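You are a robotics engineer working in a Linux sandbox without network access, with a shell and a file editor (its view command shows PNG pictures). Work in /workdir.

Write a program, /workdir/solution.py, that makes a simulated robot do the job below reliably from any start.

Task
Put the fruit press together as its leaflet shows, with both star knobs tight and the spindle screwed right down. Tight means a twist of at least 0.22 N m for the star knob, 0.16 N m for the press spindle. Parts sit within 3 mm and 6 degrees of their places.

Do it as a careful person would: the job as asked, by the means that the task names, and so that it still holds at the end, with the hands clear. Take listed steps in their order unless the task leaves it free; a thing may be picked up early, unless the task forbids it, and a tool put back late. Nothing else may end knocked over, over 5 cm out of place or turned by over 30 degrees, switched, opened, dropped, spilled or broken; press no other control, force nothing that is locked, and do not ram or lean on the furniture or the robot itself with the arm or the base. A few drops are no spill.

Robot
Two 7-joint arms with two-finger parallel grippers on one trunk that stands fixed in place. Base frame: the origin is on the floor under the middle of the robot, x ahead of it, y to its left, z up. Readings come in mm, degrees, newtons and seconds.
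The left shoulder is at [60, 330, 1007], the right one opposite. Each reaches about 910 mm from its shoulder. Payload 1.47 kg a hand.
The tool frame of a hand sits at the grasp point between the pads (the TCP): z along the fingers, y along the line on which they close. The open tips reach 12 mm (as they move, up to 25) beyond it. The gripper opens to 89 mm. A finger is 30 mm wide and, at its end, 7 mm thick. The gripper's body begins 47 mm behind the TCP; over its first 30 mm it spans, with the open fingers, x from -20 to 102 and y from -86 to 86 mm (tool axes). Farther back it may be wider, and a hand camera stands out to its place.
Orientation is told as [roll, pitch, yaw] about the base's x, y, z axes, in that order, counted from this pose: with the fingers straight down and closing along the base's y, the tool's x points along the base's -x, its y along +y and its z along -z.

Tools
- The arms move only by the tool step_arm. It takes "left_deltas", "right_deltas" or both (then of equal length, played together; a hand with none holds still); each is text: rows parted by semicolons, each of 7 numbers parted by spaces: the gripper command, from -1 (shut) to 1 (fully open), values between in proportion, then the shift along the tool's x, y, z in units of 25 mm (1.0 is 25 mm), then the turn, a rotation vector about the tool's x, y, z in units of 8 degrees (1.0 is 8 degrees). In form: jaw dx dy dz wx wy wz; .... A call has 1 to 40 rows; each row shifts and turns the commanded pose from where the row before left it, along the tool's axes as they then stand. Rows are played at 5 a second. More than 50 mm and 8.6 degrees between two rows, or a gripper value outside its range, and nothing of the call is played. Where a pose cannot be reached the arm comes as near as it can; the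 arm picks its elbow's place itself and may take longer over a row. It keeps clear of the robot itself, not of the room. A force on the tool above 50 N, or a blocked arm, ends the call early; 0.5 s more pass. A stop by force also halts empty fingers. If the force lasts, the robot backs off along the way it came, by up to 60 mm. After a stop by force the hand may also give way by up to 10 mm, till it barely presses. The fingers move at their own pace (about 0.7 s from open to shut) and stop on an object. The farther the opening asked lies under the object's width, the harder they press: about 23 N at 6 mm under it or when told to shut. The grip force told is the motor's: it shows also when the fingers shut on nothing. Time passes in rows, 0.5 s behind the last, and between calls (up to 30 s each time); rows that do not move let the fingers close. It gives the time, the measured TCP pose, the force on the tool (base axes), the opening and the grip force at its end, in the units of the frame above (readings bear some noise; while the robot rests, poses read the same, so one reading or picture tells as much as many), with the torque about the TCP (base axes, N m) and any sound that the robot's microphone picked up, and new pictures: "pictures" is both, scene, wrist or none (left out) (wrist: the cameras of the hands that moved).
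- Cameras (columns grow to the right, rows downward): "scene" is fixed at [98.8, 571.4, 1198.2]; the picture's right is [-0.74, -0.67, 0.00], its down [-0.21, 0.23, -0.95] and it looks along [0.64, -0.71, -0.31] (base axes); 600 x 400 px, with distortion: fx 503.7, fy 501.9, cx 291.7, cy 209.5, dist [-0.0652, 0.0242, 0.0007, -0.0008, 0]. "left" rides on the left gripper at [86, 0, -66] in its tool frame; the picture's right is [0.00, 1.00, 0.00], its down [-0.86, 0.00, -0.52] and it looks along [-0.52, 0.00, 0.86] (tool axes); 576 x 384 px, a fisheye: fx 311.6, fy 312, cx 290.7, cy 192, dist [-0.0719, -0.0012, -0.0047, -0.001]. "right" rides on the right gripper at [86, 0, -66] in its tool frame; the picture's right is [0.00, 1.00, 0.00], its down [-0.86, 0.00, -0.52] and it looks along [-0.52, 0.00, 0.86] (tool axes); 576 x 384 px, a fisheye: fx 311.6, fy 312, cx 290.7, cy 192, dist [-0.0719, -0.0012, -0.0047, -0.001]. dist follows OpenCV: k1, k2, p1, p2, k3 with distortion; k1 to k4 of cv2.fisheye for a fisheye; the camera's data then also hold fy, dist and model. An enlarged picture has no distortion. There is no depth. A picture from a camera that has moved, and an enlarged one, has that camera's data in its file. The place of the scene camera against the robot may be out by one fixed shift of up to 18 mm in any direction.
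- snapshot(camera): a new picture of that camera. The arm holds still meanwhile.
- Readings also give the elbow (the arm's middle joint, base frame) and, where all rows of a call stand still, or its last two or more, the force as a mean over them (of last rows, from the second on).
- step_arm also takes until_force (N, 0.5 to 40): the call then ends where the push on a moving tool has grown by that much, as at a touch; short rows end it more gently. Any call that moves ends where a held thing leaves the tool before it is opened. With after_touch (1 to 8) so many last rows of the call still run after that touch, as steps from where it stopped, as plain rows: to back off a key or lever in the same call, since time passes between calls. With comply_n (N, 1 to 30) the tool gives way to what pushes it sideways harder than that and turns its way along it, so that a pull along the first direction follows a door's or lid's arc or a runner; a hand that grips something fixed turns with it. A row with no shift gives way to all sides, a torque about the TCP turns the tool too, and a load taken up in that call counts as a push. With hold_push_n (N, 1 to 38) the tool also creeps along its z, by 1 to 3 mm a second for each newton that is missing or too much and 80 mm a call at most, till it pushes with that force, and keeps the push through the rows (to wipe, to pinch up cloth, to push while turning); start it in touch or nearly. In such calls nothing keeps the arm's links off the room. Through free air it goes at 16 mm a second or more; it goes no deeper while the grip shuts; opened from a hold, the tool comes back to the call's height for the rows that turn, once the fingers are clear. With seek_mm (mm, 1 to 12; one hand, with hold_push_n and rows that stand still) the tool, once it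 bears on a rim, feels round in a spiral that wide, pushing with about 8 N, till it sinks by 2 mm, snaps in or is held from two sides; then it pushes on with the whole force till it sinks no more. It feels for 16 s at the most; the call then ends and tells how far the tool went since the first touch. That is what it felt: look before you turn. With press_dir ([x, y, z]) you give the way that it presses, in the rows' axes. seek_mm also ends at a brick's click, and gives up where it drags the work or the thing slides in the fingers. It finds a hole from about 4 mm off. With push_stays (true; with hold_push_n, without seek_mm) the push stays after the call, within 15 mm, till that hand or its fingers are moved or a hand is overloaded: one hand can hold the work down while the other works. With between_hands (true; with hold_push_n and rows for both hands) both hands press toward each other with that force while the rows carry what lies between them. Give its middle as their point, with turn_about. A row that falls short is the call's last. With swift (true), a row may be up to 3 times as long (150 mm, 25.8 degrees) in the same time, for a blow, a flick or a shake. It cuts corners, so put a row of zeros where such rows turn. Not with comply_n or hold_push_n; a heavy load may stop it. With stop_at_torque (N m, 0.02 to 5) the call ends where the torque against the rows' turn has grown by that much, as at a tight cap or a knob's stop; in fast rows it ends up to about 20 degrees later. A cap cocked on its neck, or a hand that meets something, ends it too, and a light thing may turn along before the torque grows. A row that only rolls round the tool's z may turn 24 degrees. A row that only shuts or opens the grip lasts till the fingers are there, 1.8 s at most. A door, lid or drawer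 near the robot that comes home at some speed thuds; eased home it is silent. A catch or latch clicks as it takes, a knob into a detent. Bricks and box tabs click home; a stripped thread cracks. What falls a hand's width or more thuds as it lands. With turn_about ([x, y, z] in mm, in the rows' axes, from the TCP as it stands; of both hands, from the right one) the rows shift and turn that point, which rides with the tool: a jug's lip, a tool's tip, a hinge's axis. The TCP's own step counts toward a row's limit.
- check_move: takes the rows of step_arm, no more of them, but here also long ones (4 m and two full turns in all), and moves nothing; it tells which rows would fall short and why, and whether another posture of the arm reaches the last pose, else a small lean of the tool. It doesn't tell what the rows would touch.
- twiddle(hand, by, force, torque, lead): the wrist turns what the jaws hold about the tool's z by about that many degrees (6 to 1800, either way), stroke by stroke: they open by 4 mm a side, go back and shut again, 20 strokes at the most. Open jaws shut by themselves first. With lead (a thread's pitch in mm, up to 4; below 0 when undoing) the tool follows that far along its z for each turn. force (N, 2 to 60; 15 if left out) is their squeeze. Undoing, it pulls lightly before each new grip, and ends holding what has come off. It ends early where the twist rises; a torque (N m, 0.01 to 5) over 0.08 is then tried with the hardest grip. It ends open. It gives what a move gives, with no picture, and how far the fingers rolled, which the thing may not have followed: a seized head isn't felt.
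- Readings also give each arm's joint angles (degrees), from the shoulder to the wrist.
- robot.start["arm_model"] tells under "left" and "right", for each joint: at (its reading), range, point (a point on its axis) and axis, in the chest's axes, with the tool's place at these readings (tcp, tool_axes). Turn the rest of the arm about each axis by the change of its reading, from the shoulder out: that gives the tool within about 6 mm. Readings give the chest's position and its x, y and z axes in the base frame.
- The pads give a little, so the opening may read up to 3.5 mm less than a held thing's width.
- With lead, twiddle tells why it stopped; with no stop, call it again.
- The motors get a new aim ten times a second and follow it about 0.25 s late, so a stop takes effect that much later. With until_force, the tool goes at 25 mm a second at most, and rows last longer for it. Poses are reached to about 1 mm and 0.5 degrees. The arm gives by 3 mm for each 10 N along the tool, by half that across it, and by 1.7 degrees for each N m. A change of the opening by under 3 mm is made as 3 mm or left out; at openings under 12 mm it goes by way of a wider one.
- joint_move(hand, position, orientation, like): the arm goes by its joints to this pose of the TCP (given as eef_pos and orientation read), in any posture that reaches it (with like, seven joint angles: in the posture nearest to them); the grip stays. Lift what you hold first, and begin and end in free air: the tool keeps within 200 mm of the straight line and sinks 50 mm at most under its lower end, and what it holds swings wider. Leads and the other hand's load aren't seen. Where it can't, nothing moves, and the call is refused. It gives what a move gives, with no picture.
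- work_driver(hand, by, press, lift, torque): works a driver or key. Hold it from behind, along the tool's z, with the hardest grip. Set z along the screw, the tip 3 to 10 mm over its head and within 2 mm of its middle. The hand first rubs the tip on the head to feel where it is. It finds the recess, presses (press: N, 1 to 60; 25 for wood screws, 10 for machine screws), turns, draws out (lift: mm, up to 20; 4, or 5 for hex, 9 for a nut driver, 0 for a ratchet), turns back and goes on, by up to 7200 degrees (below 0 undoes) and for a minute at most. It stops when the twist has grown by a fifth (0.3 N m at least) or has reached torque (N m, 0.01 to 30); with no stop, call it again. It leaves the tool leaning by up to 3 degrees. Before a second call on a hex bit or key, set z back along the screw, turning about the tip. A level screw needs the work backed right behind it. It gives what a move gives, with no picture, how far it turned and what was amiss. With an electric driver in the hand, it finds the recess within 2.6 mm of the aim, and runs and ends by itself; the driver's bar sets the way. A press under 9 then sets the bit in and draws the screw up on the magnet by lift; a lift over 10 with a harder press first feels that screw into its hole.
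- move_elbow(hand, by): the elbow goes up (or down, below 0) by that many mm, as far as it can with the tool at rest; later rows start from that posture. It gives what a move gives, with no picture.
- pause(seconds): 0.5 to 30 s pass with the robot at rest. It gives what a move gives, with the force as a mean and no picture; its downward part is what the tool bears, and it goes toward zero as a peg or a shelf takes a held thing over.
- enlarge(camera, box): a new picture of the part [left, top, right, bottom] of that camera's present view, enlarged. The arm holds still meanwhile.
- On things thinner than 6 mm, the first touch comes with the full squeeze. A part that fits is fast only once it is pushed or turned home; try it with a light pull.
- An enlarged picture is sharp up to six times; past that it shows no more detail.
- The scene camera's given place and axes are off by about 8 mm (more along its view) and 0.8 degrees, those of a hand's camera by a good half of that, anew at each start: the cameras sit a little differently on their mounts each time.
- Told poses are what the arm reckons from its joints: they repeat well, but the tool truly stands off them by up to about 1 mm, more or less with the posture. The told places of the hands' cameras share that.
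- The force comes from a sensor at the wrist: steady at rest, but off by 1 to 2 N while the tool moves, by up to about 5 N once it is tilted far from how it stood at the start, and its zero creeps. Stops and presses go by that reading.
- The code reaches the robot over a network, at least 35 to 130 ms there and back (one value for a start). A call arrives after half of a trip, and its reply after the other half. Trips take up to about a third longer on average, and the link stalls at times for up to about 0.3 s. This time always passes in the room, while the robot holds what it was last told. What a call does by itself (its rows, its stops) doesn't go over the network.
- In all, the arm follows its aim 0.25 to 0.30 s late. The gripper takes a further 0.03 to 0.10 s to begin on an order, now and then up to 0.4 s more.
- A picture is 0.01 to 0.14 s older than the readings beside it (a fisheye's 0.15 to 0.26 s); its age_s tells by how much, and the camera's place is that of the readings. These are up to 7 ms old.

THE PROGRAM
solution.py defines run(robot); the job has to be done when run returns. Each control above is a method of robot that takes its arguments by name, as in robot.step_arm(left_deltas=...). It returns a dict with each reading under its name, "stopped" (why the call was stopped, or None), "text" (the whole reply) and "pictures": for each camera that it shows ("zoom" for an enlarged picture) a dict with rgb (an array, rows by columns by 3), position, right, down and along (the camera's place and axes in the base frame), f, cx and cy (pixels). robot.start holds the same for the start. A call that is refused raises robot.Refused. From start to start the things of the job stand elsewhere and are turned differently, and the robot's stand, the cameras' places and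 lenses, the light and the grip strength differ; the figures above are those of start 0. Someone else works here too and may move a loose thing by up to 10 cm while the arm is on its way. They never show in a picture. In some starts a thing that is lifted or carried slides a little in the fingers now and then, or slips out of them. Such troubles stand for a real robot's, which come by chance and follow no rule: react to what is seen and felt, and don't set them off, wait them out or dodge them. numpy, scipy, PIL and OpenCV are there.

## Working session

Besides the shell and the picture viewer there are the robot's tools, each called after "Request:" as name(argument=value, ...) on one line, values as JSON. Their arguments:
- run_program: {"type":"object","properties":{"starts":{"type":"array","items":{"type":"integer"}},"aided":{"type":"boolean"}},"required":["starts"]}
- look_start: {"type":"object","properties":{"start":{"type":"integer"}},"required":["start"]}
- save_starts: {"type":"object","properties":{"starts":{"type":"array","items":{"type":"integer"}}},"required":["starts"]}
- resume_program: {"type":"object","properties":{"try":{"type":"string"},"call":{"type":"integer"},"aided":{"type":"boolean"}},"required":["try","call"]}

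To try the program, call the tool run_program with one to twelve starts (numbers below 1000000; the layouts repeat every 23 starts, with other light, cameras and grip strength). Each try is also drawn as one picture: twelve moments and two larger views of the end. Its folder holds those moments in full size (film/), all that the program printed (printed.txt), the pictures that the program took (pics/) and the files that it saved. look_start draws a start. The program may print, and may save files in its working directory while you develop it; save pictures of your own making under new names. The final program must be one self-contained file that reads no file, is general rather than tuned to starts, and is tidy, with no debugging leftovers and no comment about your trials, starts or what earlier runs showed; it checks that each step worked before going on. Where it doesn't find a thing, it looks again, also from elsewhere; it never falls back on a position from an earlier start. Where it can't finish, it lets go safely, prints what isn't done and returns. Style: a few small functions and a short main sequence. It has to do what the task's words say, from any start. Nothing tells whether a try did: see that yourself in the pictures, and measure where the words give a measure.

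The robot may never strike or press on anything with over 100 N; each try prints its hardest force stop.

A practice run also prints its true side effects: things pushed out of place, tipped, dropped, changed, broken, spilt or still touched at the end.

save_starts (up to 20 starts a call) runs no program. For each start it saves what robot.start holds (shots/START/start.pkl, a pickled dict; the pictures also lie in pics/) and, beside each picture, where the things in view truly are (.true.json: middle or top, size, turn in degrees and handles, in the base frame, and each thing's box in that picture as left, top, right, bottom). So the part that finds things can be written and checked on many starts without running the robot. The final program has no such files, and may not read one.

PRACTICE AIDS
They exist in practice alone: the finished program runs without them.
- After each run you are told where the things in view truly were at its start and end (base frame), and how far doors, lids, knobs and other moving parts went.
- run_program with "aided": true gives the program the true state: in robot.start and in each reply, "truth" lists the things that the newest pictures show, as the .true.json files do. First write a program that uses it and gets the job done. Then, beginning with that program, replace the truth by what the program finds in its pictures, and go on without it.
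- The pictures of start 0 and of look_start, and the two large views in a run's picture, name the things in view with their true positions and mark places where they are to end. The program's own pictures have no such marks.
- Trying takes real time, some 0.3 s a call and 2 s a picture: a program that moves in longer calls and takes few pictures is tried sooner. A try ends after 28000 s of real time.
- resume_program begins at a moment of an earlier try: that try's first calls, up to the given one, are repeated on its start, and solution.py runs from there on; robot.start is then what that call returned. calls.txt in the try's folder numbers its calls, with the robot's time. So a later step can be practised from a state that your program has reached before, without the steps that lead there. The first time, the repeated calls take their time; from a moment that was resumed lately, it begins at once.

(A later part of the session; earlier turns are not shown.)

```bash
cd /workdir; for f in hooks/spy.py hooks/full.py hooks/drop.py smoke.py mk_searches.py sv2.py rv.py cfg.py ev.sh jl.sh; do echo "=== $f"; cat $f; done; ls runs | tail -40; df -h /workdir | tail -1
```

```text
=== hooks/spy.py
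import pickle, time, os, sys, traceback, json
SHAPES={s.name:s for s in(BASE,STAVE,RACK,HOOP,PLATE,SLEEVE,BEAM,KNOB,SPINDLE,STAND,LEAFLET)}
LOGF=None; FITS=[]; CALL=[0]; PICS={}
def log(*a):
    global LOGF
    if LOGF is None: LOGF=open('log.txt','w')
    print('[%d]'%CALL[0],*a,file=LOGF,flush=True)
def r1(v,n=1): return '['+' '.join('%.*f'%(n,x) for x in np.ravel(v))+']'
class Spy:
    def __init__(s,r): s.r=r; s.start=r.start; s.Refused=r.Refused; s.last=r.start
    def __getattr__(s,n):
        def f(**k):
            CALL[0]+=1
            try: r=getattr(s.r,n)(**k)
            except s.r.Refused as e: log('REFUSED',n,e); CALL[0]-=1; raise
            if 'left_eef_pos' in r: s.last=r
            if n=='enlarge': r['pictures']['zoom']['call']=CALL[0]; s.truth=r.get('truth')
            elif n in('step_arm','joint_move','pause','twiddle'):
                for side in('left','right'):
                    if side+'_deltas' in k or k.get('hand')==side:
                        known=('time','chest','left_','right_','left joints','right joints')
                        extra=[l for l in r['text'].split('\n') if not l.startswith(known) and not l.startswith('truth')]
                        log('   ',side[0],'t%.0f'%r['time'],len(k.get(side+'_deltas','').split(';')),{a:b for a,b in k.items() if 'deltas' not in a and n=='step_arm' and a!='press_dir'} or '',r1(r[side+'_eef_pos']),r1(r[side+'_orientation']),'F',r1(r[side+'_wrist_force']),'T',r1(r[side+'_wrist_torque'],2),'w',r[side+'_width'],'j',r1(r[side+'_joint angles'],0),*extra)
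            return r
        return f
_View=View.__init__
def _vi(s,picture,arm): _View(s,picture,arm); s.call=picture.get('call'); s.width=arm.width; s.tool=arm.pose
View.__init__=_vi
def dumpthings(things): return [(t.shape.name,t.pose,t.fitted) for t in things]
_fit=fit
def fit(views,thing,spans,others=(),frame=None):
    t=time.time(); m=_fit(views,thing,spans,others,frame); F=shift(*thing.middle) if frame is None else frame
    step=step_between(F,m.pose@inv(thing.pose)@F)
    if len(views)==1 or m.score>.4: log('  fit',thing.shape.name,'pics',views[0].call,len(views),'at',r1(m.pose[:3,3]),'step',r1(step),'of',r1(spans,0),'score %.2f share %.2f'%(m.score,m.share),'%.1fs'%(time.time()-t))
    FITS.append(dict(views=[(v.call,v.arm.side,v.tool,v.width,v.arm.mount) for v in views],shape=thing.shape.name,before=thing.pose,after=m.pose,spans=spans,frame=frame,others=dumpthings(o for o in others if o is not thing),score=m.score,share=m.share))
    return m
def save(bench,name=None):
    pickle.dump(dict(things=dumpthings(bench.things),table=bench.table,call=CALL[0],active=bench.active and bench.active.side,
        arms={a.side:dict(mount=a.mount,opening=a.opening,shoulder=a.shoulder,lens=a.lens if name else None) for a in bench.arms}),open(name or 'state_%d.pkl'%CALL[0],'wb'))
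    pickle.dump(FITS,open('fits.pkl','wb'))
def inventory(bench):
    return ' '.join('%s(%.0f,%.0f|%.0f%s)'%(t.shape.name[-5:],*t.pose[:2,3],bearing(t.pose[:,0]),'L'*int(not is_upright(t.pose))) for t in bench.things if t.shape is not STAVE)
=== hooks/full.py
def tooldesc(arm,t): return '(%.0f %.0f %.0f) lean%.0f h%.0f %s'%(*t[:3,3],angle_between(t[:3,2],-UP),bearing(t[:3,2]),'' if t[2,0]>=0 else 'CAMLOW')
def desc(p):
    g=p.grip
    return '%s %s g%d w%d take %s c%.1f | put %s c%.1f gap%d %s'%(p.take.thing.shape.name,p.arm.side[0],([x is g for x in GRIPS[p.take.thing.shape]]+[True]).index(True),g.width,tooldesc(p.arm,p.take.pose@g.pose),p.take.cost%40,tooldesc(p.arm,p.put.pose@g.pose),p.put.cost,p.put.gap,'' if p.goal.host else 'STATION up%.0f'%abs(p.goal.pose[2,2]))
_take=take
def take(bench,leg):
    save(bench); log('TAKE',desc(leg)); return _take(bench,leg)
_print=print
def print(*a,**k): (k or log('SAY',*a)); _print(*a,**k)
_put_in=put_in
def put_in(bench,shape,goal):
    for t in bench.all(shape,True):
        if norm(t.pose[:2,3]-goal.pose[:2,3])<5: return t
    log('PUT_IN',shape.name,r1(goal.pose[:3,3]),'real %.0f'%(time.time()-T0))
    t=_put_in(bench,shape,goal); save(bench); log('DONE',shape.name); return t
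_fit2=fit
def fit(views,thing,spans,others=(),frame=None):
    m=_fit2(views,thing,spans,others,frame); tr=getattr(views[0].arm.robot,'truth',None)
    if tr and len(views)==1:
        c=moved(m.pose,thing.shape.middle); n=[t for t in tr if thing.shape.name.split()[-1] in t['name']]
        if n:
            t=min(n,key=lambda t:norm(c-t['centre'])); log('      truth-fit',r1(t['centre']-c),'tilt',t['tilt'],'vs %.1f'%angle_between(m.pose[:3,2],UP),'yaw %.1f'%wrapped(t['yaw']-bearing(m.pose[:,0]),180))
    return m
_tw=Arm.twist
def twist(s,axis):
    v=_tw(s,axis); log('      twist %.3f'%v); return v
Arm.twist=twist
T0=time.time()
def restore(robot,path):
    W=pickle.load(open(path,'rb')); s0=pickle.load(open('/workdir/shots/0/start.pkl','rb')); W0=pickle.load(open(os.path.join(os.path.dirname(path),'world.pkl'),'rb'))
    robot.start=dict(robot.start,arm_model=s0['arm_model'],pictures={k:W0['arms'][k]['lens'] for k in('left','right')})
    bench=Bench(robot); bench.table=W['table']; CALL[0]=W['call']
    for n,p,f in W['things']: t=Thing(SHAPES[n],p); t.fitted=f; bench.things.append(t)
    for a in bench.arms:
        a.mount=W['arms'][a.side]['mount']; a.opening=W['arms'][a.side]['opening']
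        if a.side==W['active']: bench.active=a
    return bench
_run=run; _gb=get_bearings; _Bench=Bench; CFG={}
def run(robot):
    global Bench,get_bearings
    robot=Spy(robot); cfg=json.load(open('/workdir/tmp/cfg.json')) if os.path.exists('/workdir/tmp/cfg.json') else {}
    bench=restore(robot,cfg['state']) if robot.start['time']>0 else _Bench(robot)
    Bench=lambda r:bench
    def gb(b):
        if not b.things: _gb(b)
        log(inventory(b)); log('table',b.table,[r1(step_between(np.eye(4),a.mount),2) for a in b.arms]); save(b,'world.pkl')
    get_bearings=gb
    key=['%d,%d'%tuple(t['centre'][:2]) for t in robot.start.get('truth',[]) if 'hoop' in t['name']]
    CFG.update(cfg); CFG.update(cfg.get(key[0] if key else '',{})); CFG['bench']=bench
    STEPS[:]=[s for s in STEPS if s[0] not in CFG.get('skip',[])]
    try: _run(robot)
    except Exception as e: log(traceback.format_exc()); _print('FAIL',repr(e))
    import resource; save(bench); log('END real %.0f'%(time.time()-T0),'rss',resource.getrusage(0).ru_maxrss>>10,'cpu %.0f'%time.process_time())
# record searches
SEARCHES=[]; TRUTHS=[]
def recs(views): return [(v.call,v.arm.side,v.tool,v.width,v.arm.mount) for v in views]
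def stray_truth(bench,shape,truths):
    c={tuple(t['centre']):t for t in truths if shape.name.split()[-1] in t['name'] and all(norm(o.middle-t['centre'])>7 for o in bench.things if o.shape is shape)}
    return list(c.values())
_picture=Arm.picture
def picture(s,point,radius):
    v=_picture(s,point,radius); TRUTHS.extend(getattr(s.robot,'truth',None) or []); return v
Arm.picture=picture
_guesses=guesses
def guesses(bench,views,shape,area,apart):
    g=_guesses(bench,views,shape,area,apart); tr=stray_truth(bench,shape,TRUTHS)
    SEARCHES.append(dict(shape=shape.name,views=recs(views),area=area,things=dumpthings(bench.things),table=bench.table,truth=tr)); pickle.dump(SEARCHES,open('searches.pkl','wb'))
    log('GUESS',len(SEARCHES)-1,shape.name,*['%.2f%s'%(s,r1(moved(p@r,shape.middle),0)) for s,p,r in g[:3]]); return g
_examine=examine
def examine(bench,shape,point):
    s,t=_examine(bench,shape,point); log('EXAMINED %.2f'%s,t and r1(t.middle)+' up '+r1(t.pose[2,:3],2)); return s,t
_search=search
def search(bench,shape):
    TRUTHS.clear(); known=[t for t in bench.things]; log('SEARCH',shape.name); r=_search(bench,shape); keep=bench.things; bench.things=known
    log('FOUND' if r else 'NOT FOUND','truth',*[(t['centre'],t['tilt'],t['yaw']) for t in stray_truth(bench,shape,TRUTHS)]); bench.things=keep; save(bench); return r
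_plan=Bench.plan
def plan(s,things,goal,failures):
    t=time.time()
    if CFG.get('dragfirst') and things[0].astray and CFG.pop('fresh',0): log('REFUSING PLAN'); return None
    leg=_plan(s,things,goal,failures)
    for th in things:
        if th.astray and (not leg or leg.take.thing is not th): log('NO PLAN for',th.shape.name,r1(th.middle,0)); save(s)
    log('  planned in %.1fs'%(time.time()-t)); return leg
Bench.plan=plan
_drag=drag
def drag(bench,thing,arm,tool,stroke):
    log('DRAG',thing.shape.name,'from',r1(thing.middle),'by',r1(stroke),'to',r1(thing.middle+stroke),arm.side,tooldesc(arm,tool)); _drag(bench,thing,arm,tool,stroke)
=== hooks/drop.py
# forced drops; cfg: drop={shape word: chance}, each, limit, seed
DROP=[None]; CASES=[]; RNG=[None]
_getattr=Spy.__getattr__
def _ga(s,n):
    f=_getattr(s,n)
    if n!='step_arm': return f
    def g(**k):
        side=[x for x in k if x.endswith('deltas')][0]; rows=k[side].split(';')
        if DROP[0] is None or len(rows)<6 or len(k)>1: return f(**k)
        rng=RNG[0]; DROP[0]=None; i=int(rng.integers(3,min(len(rows)-2,CFG.get('late',16)))); jaw=min(1,(s.last[side.replace('deltas','width')]+CFG.get('gap',7))/44.45-1)
        rows=rows[:i]+['%.3f '%jaw+r.split(' ',1)[1] for r in rows[i:i+3]]+['%.3f 0 0 0 0 0 0'%jaw]*3
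        CFG['fresh']=1; log('FORCED DROP row',i); f(**{side:';'.join(rows)}); f(**{side:'%.3f 0 0 -1.6 0 0 0'%jaw}); r=f(**{side:'-1 0 0 0 0 0 0'}); r['stopped']='the held thing left the tool'; return r
    return g
Spy.__getattr__=_ga
_set_down=set_down; COUNT={}
def set_down(bench,leg):
    if RNG[0] is None: RNG[0]=np.random.default_rng(int(abs(bench.things[3].pose[0,3])*1000)+CFG.get('seed',0))
    th=leg.arm.load; chance=CFG.get('drop',{}).get(th.shape.name.split()[-1],0); key=(th.shape.name,len(bench.all(th.shape,True)))
    DROP[0]=True if not th.astray and RNG[0].random()<chance and COUNT.get(key,0)<CFG.get('each',1) else None
    COUNT[key]=COUNT.get(key,0)+(DROP[0] is not None)
    try: return _set_down(bench,leg)
    finally: DROP[0]=None
_put_in2=put_in
def put_in(bench,shape,goal):
    if time.time()-T0>CFG.get('limit',1e9): raise RuntimeError('time')
    return _put_in2(bench,shape,goal)
def tolerant(name,step):
    def f(bench,base):
        try: step(bench,base)
        except Trouble as e: log('STEP FAILED',name,e); _print('STEP FAILED',name,e)
    return name,f
STEPS[:]=[tolerant(*s) for s in STEPS]
_tk=tighten_knob
def tighten_knob(bench,knob):
    if not CFG.get('loose'): _tk(bench,knob)
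_ts=tighten_spindle
def tighten_spindle(bench,sp):
    if not CFG.get('loose'): _ts(bench,sp)
=== smoke.py
"""control-flow test of solution.py on a kinematic fake robot: python smoke.py START [slip chance]"""
import sys,os,pickle,runpy,numpy as np,json,glob,re
s=int(sys.argv[1]); slip=float(sys.argv[2]) if len(sys.argv)>2 else 0
os.makedirs('/workdir/tmp/smoke',exist_ok=True); os.chdir('/workdir/tmp/smoke')
ns={'__name__':'sol'}; exec(compile(open('/workdir/solution.py').read(),'solution.py','exec'),ns); N=type('N',(),ns)
W=pickle.load(open('/workdir/tmp/worlds.pkl','rb'))[s]; rng=np.random.default_rng(0)
SH=dict(base=N.BASE,rack=N.RACK,leaflet=N.LEAFLET,hoop=N.HOOP,plate=N.PLATE,beam=N.BEAM,sleeve=N.SLEEVE,knob=N.KNOB,spindle=N.SPINDLE,stand=N.STAND,stave=N.STAVE)
world=[N.Thing(SH[k.rstrip('0123456789')],p) for k,p in W.items()]
start=pickle.load(open(f'/workdir/shots/{s}/start.pkl','rb')); start['truth']=json.load(open(f'/workdir/shots/{s}/pics/000_scene.true.json'))['things']
B=[]; init=N.Bench.__init__
def binit(b,r): init(b,r); B.append(b)
N.Bench.__init__=binit
class Robot:
    class Refused(Exception): pass
    def __init__(r):
        r.start=start; r.s={k:v for k,v in start.items() if k not in('pictures',)}; r.n=0; r.T={}; r.tw=0; r.turn=0
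        for side in('left','right'): r.setp(side,r.s[side+'_eef_pos'],r.s[side+'_orientation'])
    def setp(r,side,p,o):
        T=N.shift(*p); T[:3,:3]=N.Rotation.from_euler('xyz',o,degrees=True).as_matrix(); r.T[side]=T@N.DOWNWARD
    def reply(r,stopped=None,dt=.5):
        r.n+=1; r.s['time']+=dt; r.s['left_joint angles']=r.s['right_joint angles']=[0,0,0,110,0,60,0]
        for side,T in r.T.items():
            r.s[side+'_eef_pos']=T[:3,3].tolist(); r.s[side+'_orientation']=N.Rotation.from_matrix((T@np.linalg.inv(N.DOWNWARD))[:3,:3]).as_euler('xyz',degrees=True).tolist()
        return dict(r.s,stopped=stopped,text='')
    def joint_move(r,hand,position,orientation,like=None): r.setp(hand,position,orientation); return r.reply()
    def pause(r,seconds):
        r.tw+=.07
        for side in r.T: r.s[side+'_wrist_torque']=[0,0,r.tw]
        return r.reply()
    def enlarge(r,camera,box):
        assert all(isinstance(v,int) for v in box)
        return dict(pictures=dict(zoom=dict(rgb=rng.integers(100,140,(96,96,3),dtype=np.uint8),f=100.,cx=48.,cy=48.)),truth=[dict(name=t.shape.name,centre=t.middle.tolist(),tilt=float(N.angle_between(t.pose[:3,2],N.UP)),yaw=0,foot_top_z=[740,750]) for t in world])
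    def step_arm(r,**k):
        side=[x for x in k if x.endswith('deltas')][0][:-7]; rows=np.array([[float(v) for v in row.split()] for row in k[side+'_deltas'].split(';')]); arm=[a for a in B[-1].arms if a.side==side][0]
        assert len(rows)<=40 and np.abs(rows[:,0]).max()<=1; m=3 if k.get('swift') else 1
        for row in rows:
            assert np.linalg.norm(row[1:4])*25<=50*m and np.linalg.norm(row[4:])*8<=8.6*m,row
            r.T[side]=r.T[side]@N.nudge(row[1:]*(25,25,25,8,8,8))
        want=(rows[-1,0]+1)*44.45; w=r.s[side+'_width']; stopped=None
        if want>.1: r.s[side+'_width']=want
        elif len(rows)==1 and not rows[0,1:].any() and w>0 and not arm.load: r.s[side+'_width']=GRIP[0].width
        elif len(rows)>1 and not arm.load and 'stop_at_torque' not in k: r.s[side+'_width']=0
        if arm.load and len(rows)>6 and len(k)==1 and rng.random()<slip: r.s[side+'_width']=0; stopped='the held thing left the tool'
        r.s[side+'_wrist_force']=[0,0,-5 if len(rows)==1 and len(k)==1 and 1<np.linalg.norm(rows[0,1:4])*25<2.1 else 0]
        if 'stop_at_torque' in k or ('until_force' in k and len(rows)>30 and w==0):
            r.turn+=1; stopped='torque' if r.turn%16==0 else None
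        return r.reply(stopped,.5+.2*len(rows))
GRIP=[None]; take=ns['take']
def tk(bench,leg): GRIP[0]=leg.grip; return take(bench,leg)
ns['take']=tk
def fit(views,thing,spans,others=(),frame=None): return N.Match(thing.pose,.9 if thing.pose[2,3]<945 or frame is not None else .1,1,np.eye(6))
ns['_fit' if '_fit' in ns else 'fit']=fit
def examine(bench,shape,point):
    for _ in range(999):
        t=N.Thing(shape,N.shift(rng.uniform(520,750),rng.uniform(-500,400),740)@N.turn('z',rng.uniform(0,360))@N.RESTS[shape][min(1,len(N.RESTS[shape])-1)])
        if bench.gap(N.raised(t.pose,20),shape.boxes,0,None,40)>19: world.append(t); return .9,t
ns['_examine' if '_examine' in ns else 'examine']=examine
N.Overview.candidates=lambda s,marks,area,levels,slope,apart:[(.8,N.shift(600,0,740))]
N.View.compare=lambda *a:None
N.View.table_tones=lambda s,t:np.zeros(3)
def find(bench,views,shape):
    c=[t for t in world if t.shape.name==shape.name and not any(o.shape is t.shape and np.allclose(o.pose,t.pose) for o in bench.things)]
    return N.Thing(shape,c[0].pose) if c else None
ns['find']=find; ns['calibrate']=lambda *a:None
R=Robot(); ns['run'](R); print('smoke end: calls',R.n,'robot time %.0f'%R.s['time'])
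=== mk_searches.py
"""index of recorded first-round searches -> tmp/searches.json"""
import glob,re,json,pickle,os,numpy as np
out=[]
MANUAL={'018_start13:209':[620,283,775]}
for f in sorted(glob.glob('runs/01[89]_*/log.txt')+glob.glob('runs/0[2-9]*/log.txt')):
    run=f.split('/')[1]; last=None; cur=None
    for l in open(f):
        m=re.match(r'\[(\d+)\] +[lr] t\d+ \d+ (?:\{.*?\} )?\[([^]]*)\]',l)
        if m: pos=[float(x) for x in m.group(2).split()]
        if 'SAY Trying' in l: last=pos; why=l.split('as the ')[-1].strip(); n0=int(l[1:l.index(']')])
        if '] SEARCH' in l: cur=dict(run=run,call=n0,near=last,why=why,idx=None,shape=l.split('SEARCH ')[1].strip(),ex=[])
        m=re.match(r'\[\d+\] GUESS (\d+)',l)
        if m and cur:
            if cur['idx'] is None: cur['idx']=int(m.group(1))
            g=int(m.group(1))
        m=re.match(r'\[\d+\] EXAMINED ([\d.]+) \[([^]]*)\]',l)
        if m and cur: cur['ex'].append((float(m.group(1)),[float(x) for x in m.group(2).split()],g))
        if re.match(r'\[\d+\] (NOT )?FOUND',l) and cur:
            tr=[t[0] for t in eval('['+l.split('truth')[1].strip().replace(') (','),(')+']')]
            if not tr and cur['ex'] and max(cur['ex'])[0]>.66 and cur['shape']!='spindle': tr=[max(cur['ex'])[1]]
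            k='%s:%d'%(run,cur['call'])
            cur['truth']=[MANUAL[k]] if k in MANUAL else tr; out.append(cur); cur=None
json.dump(out,open('tmp/searches.json','w'))
print(len(out))
for c in out:
    if c['truth'] and 'drawn' not in c['why']: print(c['run'][4:],c['call'],c['shape'][-5:],c['why'][-22:],'d %.0f'%min(np.hypot(*(np.array(t[:2])-c['near'][:2])) for t in c['truth']),'z',c['near'][2])
=== sv2.py
"""survey views of a search with likeness: python sv2.py run idx colour"""
from sv import *
def prepared(run,i):
    c=searches(run)[i]; R='runs/'+run; W,first=survey_of(R); b=bench_of(c); arms={}
    for v in first: arms.setdefault(v.arm.side,[]).append(v.table_tones(740))
    views=[view_of(R,r) for r in c['views']]
    for v in views+first: v.arm.table_tones=np.median(arms[v.arm.side],axis=0)
    b.first_views=first; b.first_parts=[t for t in things_of(W['things']) if t.shape in GRIPS]
    return c,b,views
if __name__=='__main__':
    c,b,views=prepared(sys.argv[1],int(sys.argv[2])); ims=[]; print(c['truth'] and c['truth'][0]['centre'])
    for v,e in zip(views,b.first_views): v.compare(e,b.first_parts,b.table)
    for k in map(int,sys.argv[4].split(',')):
        v=views[k]; ims.append(pic(v,330,str(k)))
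    for k in map(int,sys.argv[4].split(',')):
        v=views[k]; L=np.dstack([v.likeness(sys.argv[3]),v.novelty*.4,v.uncovered(b.things)*.2]); ims.append(cv2.resize((255*L).clip(0,255).astype(np.uint8),(330,330)))
    grid_show('f',ims,4)
=== rv.py
"""replay views of a run"""
from ba import *
import json,glob
SHAPES={s.name:s for s in list(globals().values()) if isinstance(s,Shape) and s is not FULL_RACK}
def things_of(d):
    out=[]
    for n,p,f in d: t=Thing(SHAPES[n],p); t.fitted=f; out.append(t)
    return out
@lru_cache(None)
def picmap(run):
    calls=[int(l.split()[0]) for l in open(run+'/calls.txt') if 'enlarge' in l]
    files=sorted(glob.glob(run+'/pics/*_zoom.png'),key=lambda f:int(f.split('/')[-1].split('_')[0]))
    if '/018_' in run:
        for l in open(run+'/log.txt'):
            if '] REFUSED' in l: k=int(l[1:l.index(']')]); calls=[c+(c>=k) for c in calls]
    return dict(zip(calls[::-1],files[::-1]))
def view_of(run,rec,mount=None):
    call,side,tool,width,m=rec; p=dev.load(picmap(run)[call]); a=FA(); a.side=side; a.pose=tool; a.width=width; a.mount=m if mount is None else mount
    v=View(p,a); v.call=call; return v
def fits(run): return pickle.load(open(run+'/fits.pkl','rb'))
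def survey_of(run):
    W=pickle.load(open(run+'/world.pkl','rb')); F=fits(run)
    return W,[view_of(run,r,W['arms'][r[1]]['mount']) for r in F[0]['views']]
class R: pass
def bench_of(W,things=True):
    r=R(); r.start=pickle.load(open('shots/0/start.pkl','rb')); b=Bench(r); b.table=W['table']
    if things: b.things=things_of(W['things'])
    return b
def show_fits(run,calls,name='f',size=400,cols=4):
    ims=[]
    for f in fits(run):
        if len(f['views'])==1 and f['views'][0][0] in calls:
            v=view_of(run,f['views'][0]); im=cv2.resize(draw(v,[Thing(SHAPES[f['shape']],f['after'])],things_of(f['others'])),(size,size),interpolation=cv2.INTER_AREA)
            cv2.putText(im,'%d %s %.2f'%(v.call,f['shape'],f['score']),(4,16),0,.55,(255,255,0),1); ims.append(im)
    grid_show(name,ims,cols)
def grid_show(name,ims,cols=4):
    cols=min(cols,len(ims)); ims=ims+[np.zeros_like(ims[0])]*(-len(ims)%cols)
    dev.show(name,np.vstack([np.hstack(ims[i:i+cols]) for i in range(0,len(ims),cols)]))
=== cfg.py
import json
K=json.load(open('/workdir/tmp/keys.json'))
def write(common={},**per):
    c=dict(common)
    for k,v in per.items():
        for s in k[1:].split('_'): c[K[s]]=v
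    json.dump(c,open('/workdir/tmp/cfg.json','w'))
=== ev.sh
#!/bin/bash
echo "== $1"; awk -v a=${2:-0} -v b=${3:-99999} '{n=substr($1,2)+0; if(n>=a && n<=b) print}' runs/$1/log.txt | grep -E "SAY|EXAMINED|FOUND|DRAG|NO PLAN|FAILED|END|left the tool|FORCED" | sed -E 's/Trying again, as //; s/ F \[.*//; s/([0-9])\.[0-9]([] ,)])/\1\2/g; s/ +/ /g; s/ out of the fingers//' | grep -v "to be drawn" | awk '{k=$0; sub(/^[^ ]* /,"",k); if(k!=p) print; p=k}' | cut -c1-170
=== jl.sh
jl () 
{ 
    awk -v a=$2 -v b=$3 '{n=substr($1,2)+0; if(n>=a && n<=b && ($2=="l"||$2=="r"||$2=="SAY"||$2=="TAKE"||$2=="REFUSED"||$2=="FORCED"||$2=="DRAG"||$2=="EXAMINED"||$2=="FOUND")) print}' runs/$1/log.txt | sed -E 's/ F \[[^]]*\] T \[[^]]*\]//; s/ +/ /g; s/ of \[[^]]*\]//; s/\.[0-9]//g; s/hand out of reach, approached as far as the arm can//; s/\(1 is at the shoulder\)//' | cut -c1-${4:-220}
}
jl "$@"
015_start4
015_start5
015_start6
015_start7
015_start8
015_start9
016_start0
016_start1
016_start10
016_start13
016_start2
016_start3
016_start4
016_start5
016_start6
016_start7
016_start8
016_start9
017_start0
017_start10
017_start11
017_start2
017_start3
017_start5
017_start6
017_start7
017_start8
017_start9
018_start10
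018_start11
018_start12
018_start13
018_start14
018_start15
018_start16
018_start2
018_start5
018_start7
018_start8
018_start9
/dev/vda        252G  4.3G   77G   6% /
```

```bash
cd /workdir; grep -n -B3 "SAY Trying" runs/018_start2/log.txt | head -20 | cut -c1-260; cat sv.py; cat t28.py; cat ba.py | head -60
```

```text
107-[59]     r t137 1  [633.6 106.5 859.0] [0.0 20.1 -90.3] F [0.2 0.1 0.7] T [-0.04 -0.01 0.00] w 10.1 j [5 60 49 66 -29 57 -44]
108-[60]     r t138 5  [633.1 106.5 884.3] [-0.1 20.1 -90.3] F [0.3 0.3 0.1] T [-0.07 0.04 0.01] w 10.1 j [5 58 50 64 -28 60 -44]
109-[61]     r t142 16  [748.4 -151.0 989.3] [0.1 19.8 -149.4] F [-0.1 0.3 0.0] T [-0.05 0.01 -0.02] w 0.0 j [-13 40 40 71 -24 57 -5] stopped in row 15 (right hand): the held thing left the tool; the commanded pose is now the measured one
110:[61] SAY Trying again, as the stave slipped out of the fingers
--
298-[174]     r t379 1  [694.3 186.8 862.5] [-0.1 45.0 179.3] F [0.3 -0.2 0.5] T [0.00 0.07 0.02] w 24.0 j [38 65 16 49 -64 48 79]
299-[175]     r t381 5  [694.5 186.9 887.4] [-0.1 45.0 179.3] F [0.3 -0.1 0.0] T [0.00 0.06 0.00] w 24.0 j [38 63 16 49 -62 49 77]
300-[176]     r t382 17  [701.8 161.9 901.4] [0.5 45.2 -177.3] F [0.2 -0.2 0.4] T [0.01 0.06 0.01] w 0.0 j [32 57 20 59 -66 45 77] stopped in row 4 (right hand): the held thing left the tool; the commanded pose is now the measured one
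301:[176] SAY Trying again, as the stave slipped out of the fingers
"""searches of a run: python sv.py run:idx[,idx] ... shows the views"""
from t21 import *
def searches(run): return pickle.load(open('runs/'+run+'/searches.pkl','rb'))
def pic(v,size,tag=''):
    im=cv2.resize((255*(v.rgb/255.)**.8).astype(np.uint8),(size,size),interpolation=cv2.INTER_AREA); cv2.putText(im,tag,(3,14),0,.45,(255,255,0),1); return im
if __name__=='__main__':
    ims=[]
    for a in sys.argv[1:]:
        run,ids=a.split(':'); S=searches(run)
        for i in ids.split(','):
            for r in S[int(i)]['views'][:4]: ims.append(pic(view_of('runs/'+run,r),300,run[4:]+':'+i))
    grid_show('f',ims,4)
"""examine on recorded close views: python t28.py run[:ids] [POWER=..]"""
from sv import *
for a in sys.argv[1:]:
    if '=' in a: k,v=a.split('='); setattr(core,k,float(v)); continue
    run=a.split(':')[0]; ids=a.split(':')[1].split(',') if ':' in a else None
    for i,c in enumerate(searches(run)):
        if np.ptp(c['area'],axis=0)[0]>110 or (ids and str(i) not in ids): continue
        shape=SHAPES[c['shape']]; b=bench_of(c); close=views_of('runs/'+run,c['views']); t0=time.time(); p=np.r_[np.mean(c['area'],axis=0),760]
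        core.look_round=lambda *a:close; core.DEBUG.clear(); sc,th=examine(b,shape,p)
        tr=[t for t in c['truth'] if norm(np.array(t['centre'][:2])-p[:2])<75]; D=core.DEBUG
        s='%s %d %s'%(run[4:],i,shape.name[-5:])
        if th:
            d=[x for x in D if x[5] is th.pose][0]; s+=' like %.2f/%.2f score %.2f %s at %s up %s'%(d[0],max(x[0] for x in D),d[1],'level' if d[4] else 'prop',th.middle.round().astype(int),th.pose[2,:3].round(2))
            far=[x[1] for x in D if norm(moved(x[5],shape.middle)-th.middle)>4 or abs(x[5][:3,2]@th.pose[:3,2])<.98]; s+=' n%d next %.2f'%(len(D)-len(far),max(far+[0]))
            if tr: t=min(tr,key=lambda t:norm(th.middle-t['centre'])); s+=' ERR %.1f tilt %.0f/%.0f'%(norm(th.middle-t['centre']),angle_between(th.pose[:3,2],UP),t['tilt'])
        print(s,'truth' if tr else 'notruth','%.0fs'%(time.time()-t0),flush=True)
"""offline: fits shape dimensions, thing poses and camera mounts to many views"""
from core import *
import pickle, dev, time, scipy.sparse as sp, scipy.sparse.linalg as spl
from cal2 import tile
class FA: pass
def mkview(l,mount=None):
    a=FA(); a.side=l['hand']; a.load=None; Arm.read(a,l['read']); a.mount=np.eye(4) if mount is None else mount; return View(l['pic'],a)
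def draw(v,things,others=(),box=None,scale=1):
    im=np.ascontiguousarray(cv2.resize((255*(v.rgb/255.)**.75).astype(np.uint8),None,fx=scale,fy=scale,interpolation=cv2.INTER_CUBIC))
    for t in things:
        P,N,s=v.outline(t,[o for o in others if o is not t],count=120)
        for u in (v.project(P)+.5)*scale-.5: cv2.circle(im,(int(u[0]*16),int(u[1]*16)),14,(0,255,0),-1,cv2.LINE_AA,4)
    return im
def crop(v,things,others=(),size=400,margin=1.15):
    u=np.vstack([v.project(moved(t.pose,t.shape.points)) for t in things]); c=(u.min(0)+u.max(0))/2; h=min(np.ptp(u,axis=0).max()/2*margin+4,288)
    s=size/2/h; im=draw(v,things,others,scale=s); c=c*s
    return cv2.warpAffine(im,np.array([[1,0,round(size/2-c[0])],[0,1,round(size/2-c[1])]],float),(size,size))
def tagged(v,thing,others,step=3.):
    """outline points as (solid, i, j, t)"""
    out=[]
    for k,s in enumerate(thing.shape.solids):
        if not s.seen: continue
        C=moved(thing.pose,s.corners); U=v.project(C); idx=cv2.convexHull(U.astype(np.float32),returnPoints=False)[:,0]
        acc=0
        for i,j in zip(idx,np.roll(idx,-1)):
            d=U[j]-U[i]; L=norm(d)
            if L<1e-6 or L>3000: continue
            for m in np.arange(-acc%step,L,step): out.append((k,i,j,m/L,d[1]/L,-d[0]/L))
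            acc+=L
    out=np.array(out); P=pts(thing.shape,out); W=moved(thing.pose,P)
    ok=~v.hidden(W,[v.hand,thing,*others])
    return out[ok]
def pts(shape,tags):
    off=np.cumsum([0]+[len(s.corners) for s in shape.solids]); C=np.vstack([s.corners for s in shape.solids])
    k=off[tags[:,0].astype(int)]; a=C[k+tags[:,1].astype(int)]; b=C[k+tags[:,2].astype(int)]
    return a+tags[:,3:4]*(b-a)
def bundle(make,dims,obs,poses,pose_sig,mounts,mount_sig,view_sig=(.6,.6,.6,.06,.06,.06),dim_sig=3.,rounds=(3,2,2,1.5,1.5),verbose=True):
    """obs: list of (view, posekey, mountkey, others)"""
    names=list(dims); th=np.array([dims[n] for n in names],float); th0=th.copy(); n=len(th)
    pk=list(poses); mk=list(mounts); X=np.zeros(6*(len(pk)+len(mk)+len(obs)))
    sig=np.r_[np.full(n,dim_sig),np.tile(pose_sig,len(pk)),np.tile(mount_sig,len(mk)),np.tile(view_sig,len(obs))]+1e-6
    def state(i):
        v,p,m,_=obs[i]; a=6*pk.index(p); b=6*(len(pk)+mk.index(m)); c=6*(len(pk)+len(mk)+i); return a,b,c
    for reach in rounds:
        shape=make(**dict(zip(names,th))); shapes=[make(**dict(zip(names,th+.1*e))) for e in np.eye(n)]
        rows=[];rhs=[];W=[]
        for i,(v,p,m,others) in enumerate(obs):
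            a,b,c=state(i); T=poses[p]@nudge(X[a:a+6]); v.arm.mount=mounts[m]@nudge(X[b:b+6])@nudge(X[c:c+6])
            tags=tagged(v,Thing(shape,T),others)
            if len(tags)<10: continue
            N=tags[:,4:6]; Lp=pts(shape,tags); P=moved(T,Lp); u=v.project(P)
            off,st=nearest_edges(lambda o:v.edge_strength(P,N,0,o),reach)
            J=np.zeros((len(P),len(sig)))
            for k in range(n): J[:,k]=10*((v.project(moved(T,pts(shapes[k],tags)))-u)*N).sum(1)
            J[:,n+a:n+a+6]=v.rates(P,N,T); Jc=-v.rates(P,N,v.camera); J[:,n+b:n+b+6]=Jc; J[:,n+c:n+c+6]=Jc
            rows.append(sp.csr_matrix(J)); rhs.append(off); W.append(st**2)
        J=sp.vstack(rows); r=np.concatenate(rhs); W=np.concatenate(W); cur=np.r_[th-th0,X]; d=np.zeros(len(sig))
        for _ in range(6):
            w=W/(1+((r-J@d)/.7)**2)
            H=(J.T@J.multiply(w[:,None])).toarray()+np.diag(1/sig**2); d=np.linalg.solve(H,J.T@(w*r)-cur/sig**2)
```

```bash
cd /workdir; sed -i 's/t\\d+ \\d+ (?:\\{.\*?\\} )?\\\[/t\\d+ \\d+ +(?:\\{.*?\\} )?\\[/' mk_searches.py; grep -n "re.match(r'\\\\\[(" mk_searches.py; python mk_searches.py | awk '{print}' | cut -c1-90; cat t21.py | head -30
```

```text
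8:        m=re.match(r'\[(\d+)\] +[lr] t\d+ \d+ +(?:\{.*?\} )?\[([^]]*)\]',l)
69
start10 79 stave ped out of the fingers d 56 z 964.0
start10 168 stave ped out of the fingers d 65 z 928.0
start10 256 stave ped out of the fingers d 101 z 926.3
start10 326 stave ve is not where it was d 13 z 908.6
start10 372 stave ve is not where it was d 14 z 914.1
start10 443 stave ped out of the fingers d 61 z 926.6
start10 496 stave stave was missed d 71 z 908.6
start11 49 plate ped out of the fingers d 54 z 977.9
start11 104 leeve ped out of the fingers d 54 z 914.0
start11 104 leeve ped out of the fingers d 54 z 914.0
start11 365 sbeam ped out of the fingers d 33 z 1013.4
start11 415  knob ped out of the fingers d 58 z 897.9
start11 517  knob ped out of the fingers d 78 z 968.2
start12 49 plate ped out of the fingers d 40 z 1011.4
start12 104 leeve ped out of the fingers d 89 z 971.1
start12 161 leeve ped out of the fingers d 53 z 969.9
start12 324 leeve s now the measured one d 831 z 993.1
start12 445 sbeam ped out of the fingers d 70 z 960.6
start13 49 plate ped out of the fingers d 51 z 970.2
start13 85 plate ssing plate was missed d 69 z 881.3
start13 138 leeve ped out of the fingers d 25 z 891.1
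start13 209 leeve ped out of the fingers d 9 z 969.8
start13 331 sbeam ped out of the fingers d 174 z 991.7
start15 291 sbeam crossbeam was missed d 76 z 844.7
start16 94 stave ped out of the fingers d 114 z 988.3
start16 241 stave ped out of the fingers d 104 z 919.2
start16 310 stave ped out of the fingers d 92 z 924.5
start16 382 hoop ped out of the fingers d 22 z 878.0
start2 61 stave ped out of the fingers d 175 z 989.3
start2 176 stave ped out of the fingers d 32 z 901.4
start5 75 stave ped out of the fingers d 28 z 976.8
start5 266 hoop ped out of the fingers d 45 z 918.9
start5 471  knob ob is not where it was d 40 z 827.8
start5 539  knob ped out of the fingers d 66 z 830.6
start5 610  knob ped out of the fingers d 29 z 831.0
start7 47 stave ped out of the fingers d 53 z 941.2
start7 185 stave ped out of the fingers d 22 z 1004.2
start7 273 stave ped out of the fingers d 120 z 935.4
start8 79 stave ped out of the fingers d 27 z 1027.5
start8 235 stave ped out of the fingers d 119 z 946.5
start8 288 stave stave was missed d 57 z 867.1
start8 536 stave ped out of the fingers d 29 z 960.2
start9 47 stave ped out of the fingers d 113 z 935.9
"""fallen finder on the cases"""
from rv import *
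import sys,time,core
np.set_printoptions(suppress=True,linewidth=200)
WH={}
def views_of(run,recs):
    if run not in WH:
        W,vs=survey_of(run); WH[run]={s:np.median([v.table_tones(740) for v in vs if v.arm.side==s],axis=0) for s in('left','right')}
    vs=[view_of(run,r) for r in recs]
    for v in vs: v.arm.table_tones=WH[run][v.arm.side]
    return vs
def coarse(v,k):
    rgb=cv2.resize(v.rgb,None,fx=k,fy=k,interpolation=cv2.INTER_AREA); k=len(rgb)/len(v.rgb)
    return View(dict(rgb=rgb,f=v.f*k,cx=(v.centre[0]+.5)*k-.5,cy=(v.centre[1]+.5)*k-.5),v.arm)
if __name__=='__main__':
  for a in sys.argv[1:]:
    run='runs/'+a.split(':')[0]
    for i,c in enumerate(pickle.load(open(run+'/cases.pkl','rb'))):
        if not c.get('close') or (':' in a and str(i) not in a.split(':')[1].split(',')): continue
        shape=SHAPES[c['shape']]; b=bench_of(c); wide=views_of(run,c['wide']); close=views_of(run,c['close']); t0=time.time(); tc=np.array(c['truth']['centre'])
        if '016' in run: close=[coarse(v,(shape.radius+25)/(shape.radius+90)) for v in close]
        g=guesses(b,wide,shape,around(moved(c['last'],shape.middle),280)); t1=time.time(); tried=[]
        for s,p,r in g:
            m=moved(p@r,shape.middle)
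            if all(norm(m[:2]-o[:2])>45 for _,o in tried): tried.append((s,m))
        print(run[5:],i,shape.name[-5:],'wide',*['%.2f:%.0f'%(s,norm((m-tc)[:2])) for s,m in tried[:3]],'%.0fs'%(t1-t0),end=' | ')
        core.look_round=lambda *a:close; th=examine(b,shape,tc+(10,10,5))
        if th: print('%.2f %.1fmm tilt %.0f vs %.0f x.up %.2f'%(fit(close,th,(.3,.3,0,0,0,0),b.things).score,norm(th.middle-tc),angle_between(th.pose[:3,2],UP),c['truth']['tilt'],th.pose[2,0]),'%.0fs'%(time.time()-t1),flush=True)
        else: print('NONE',flush=True)
```

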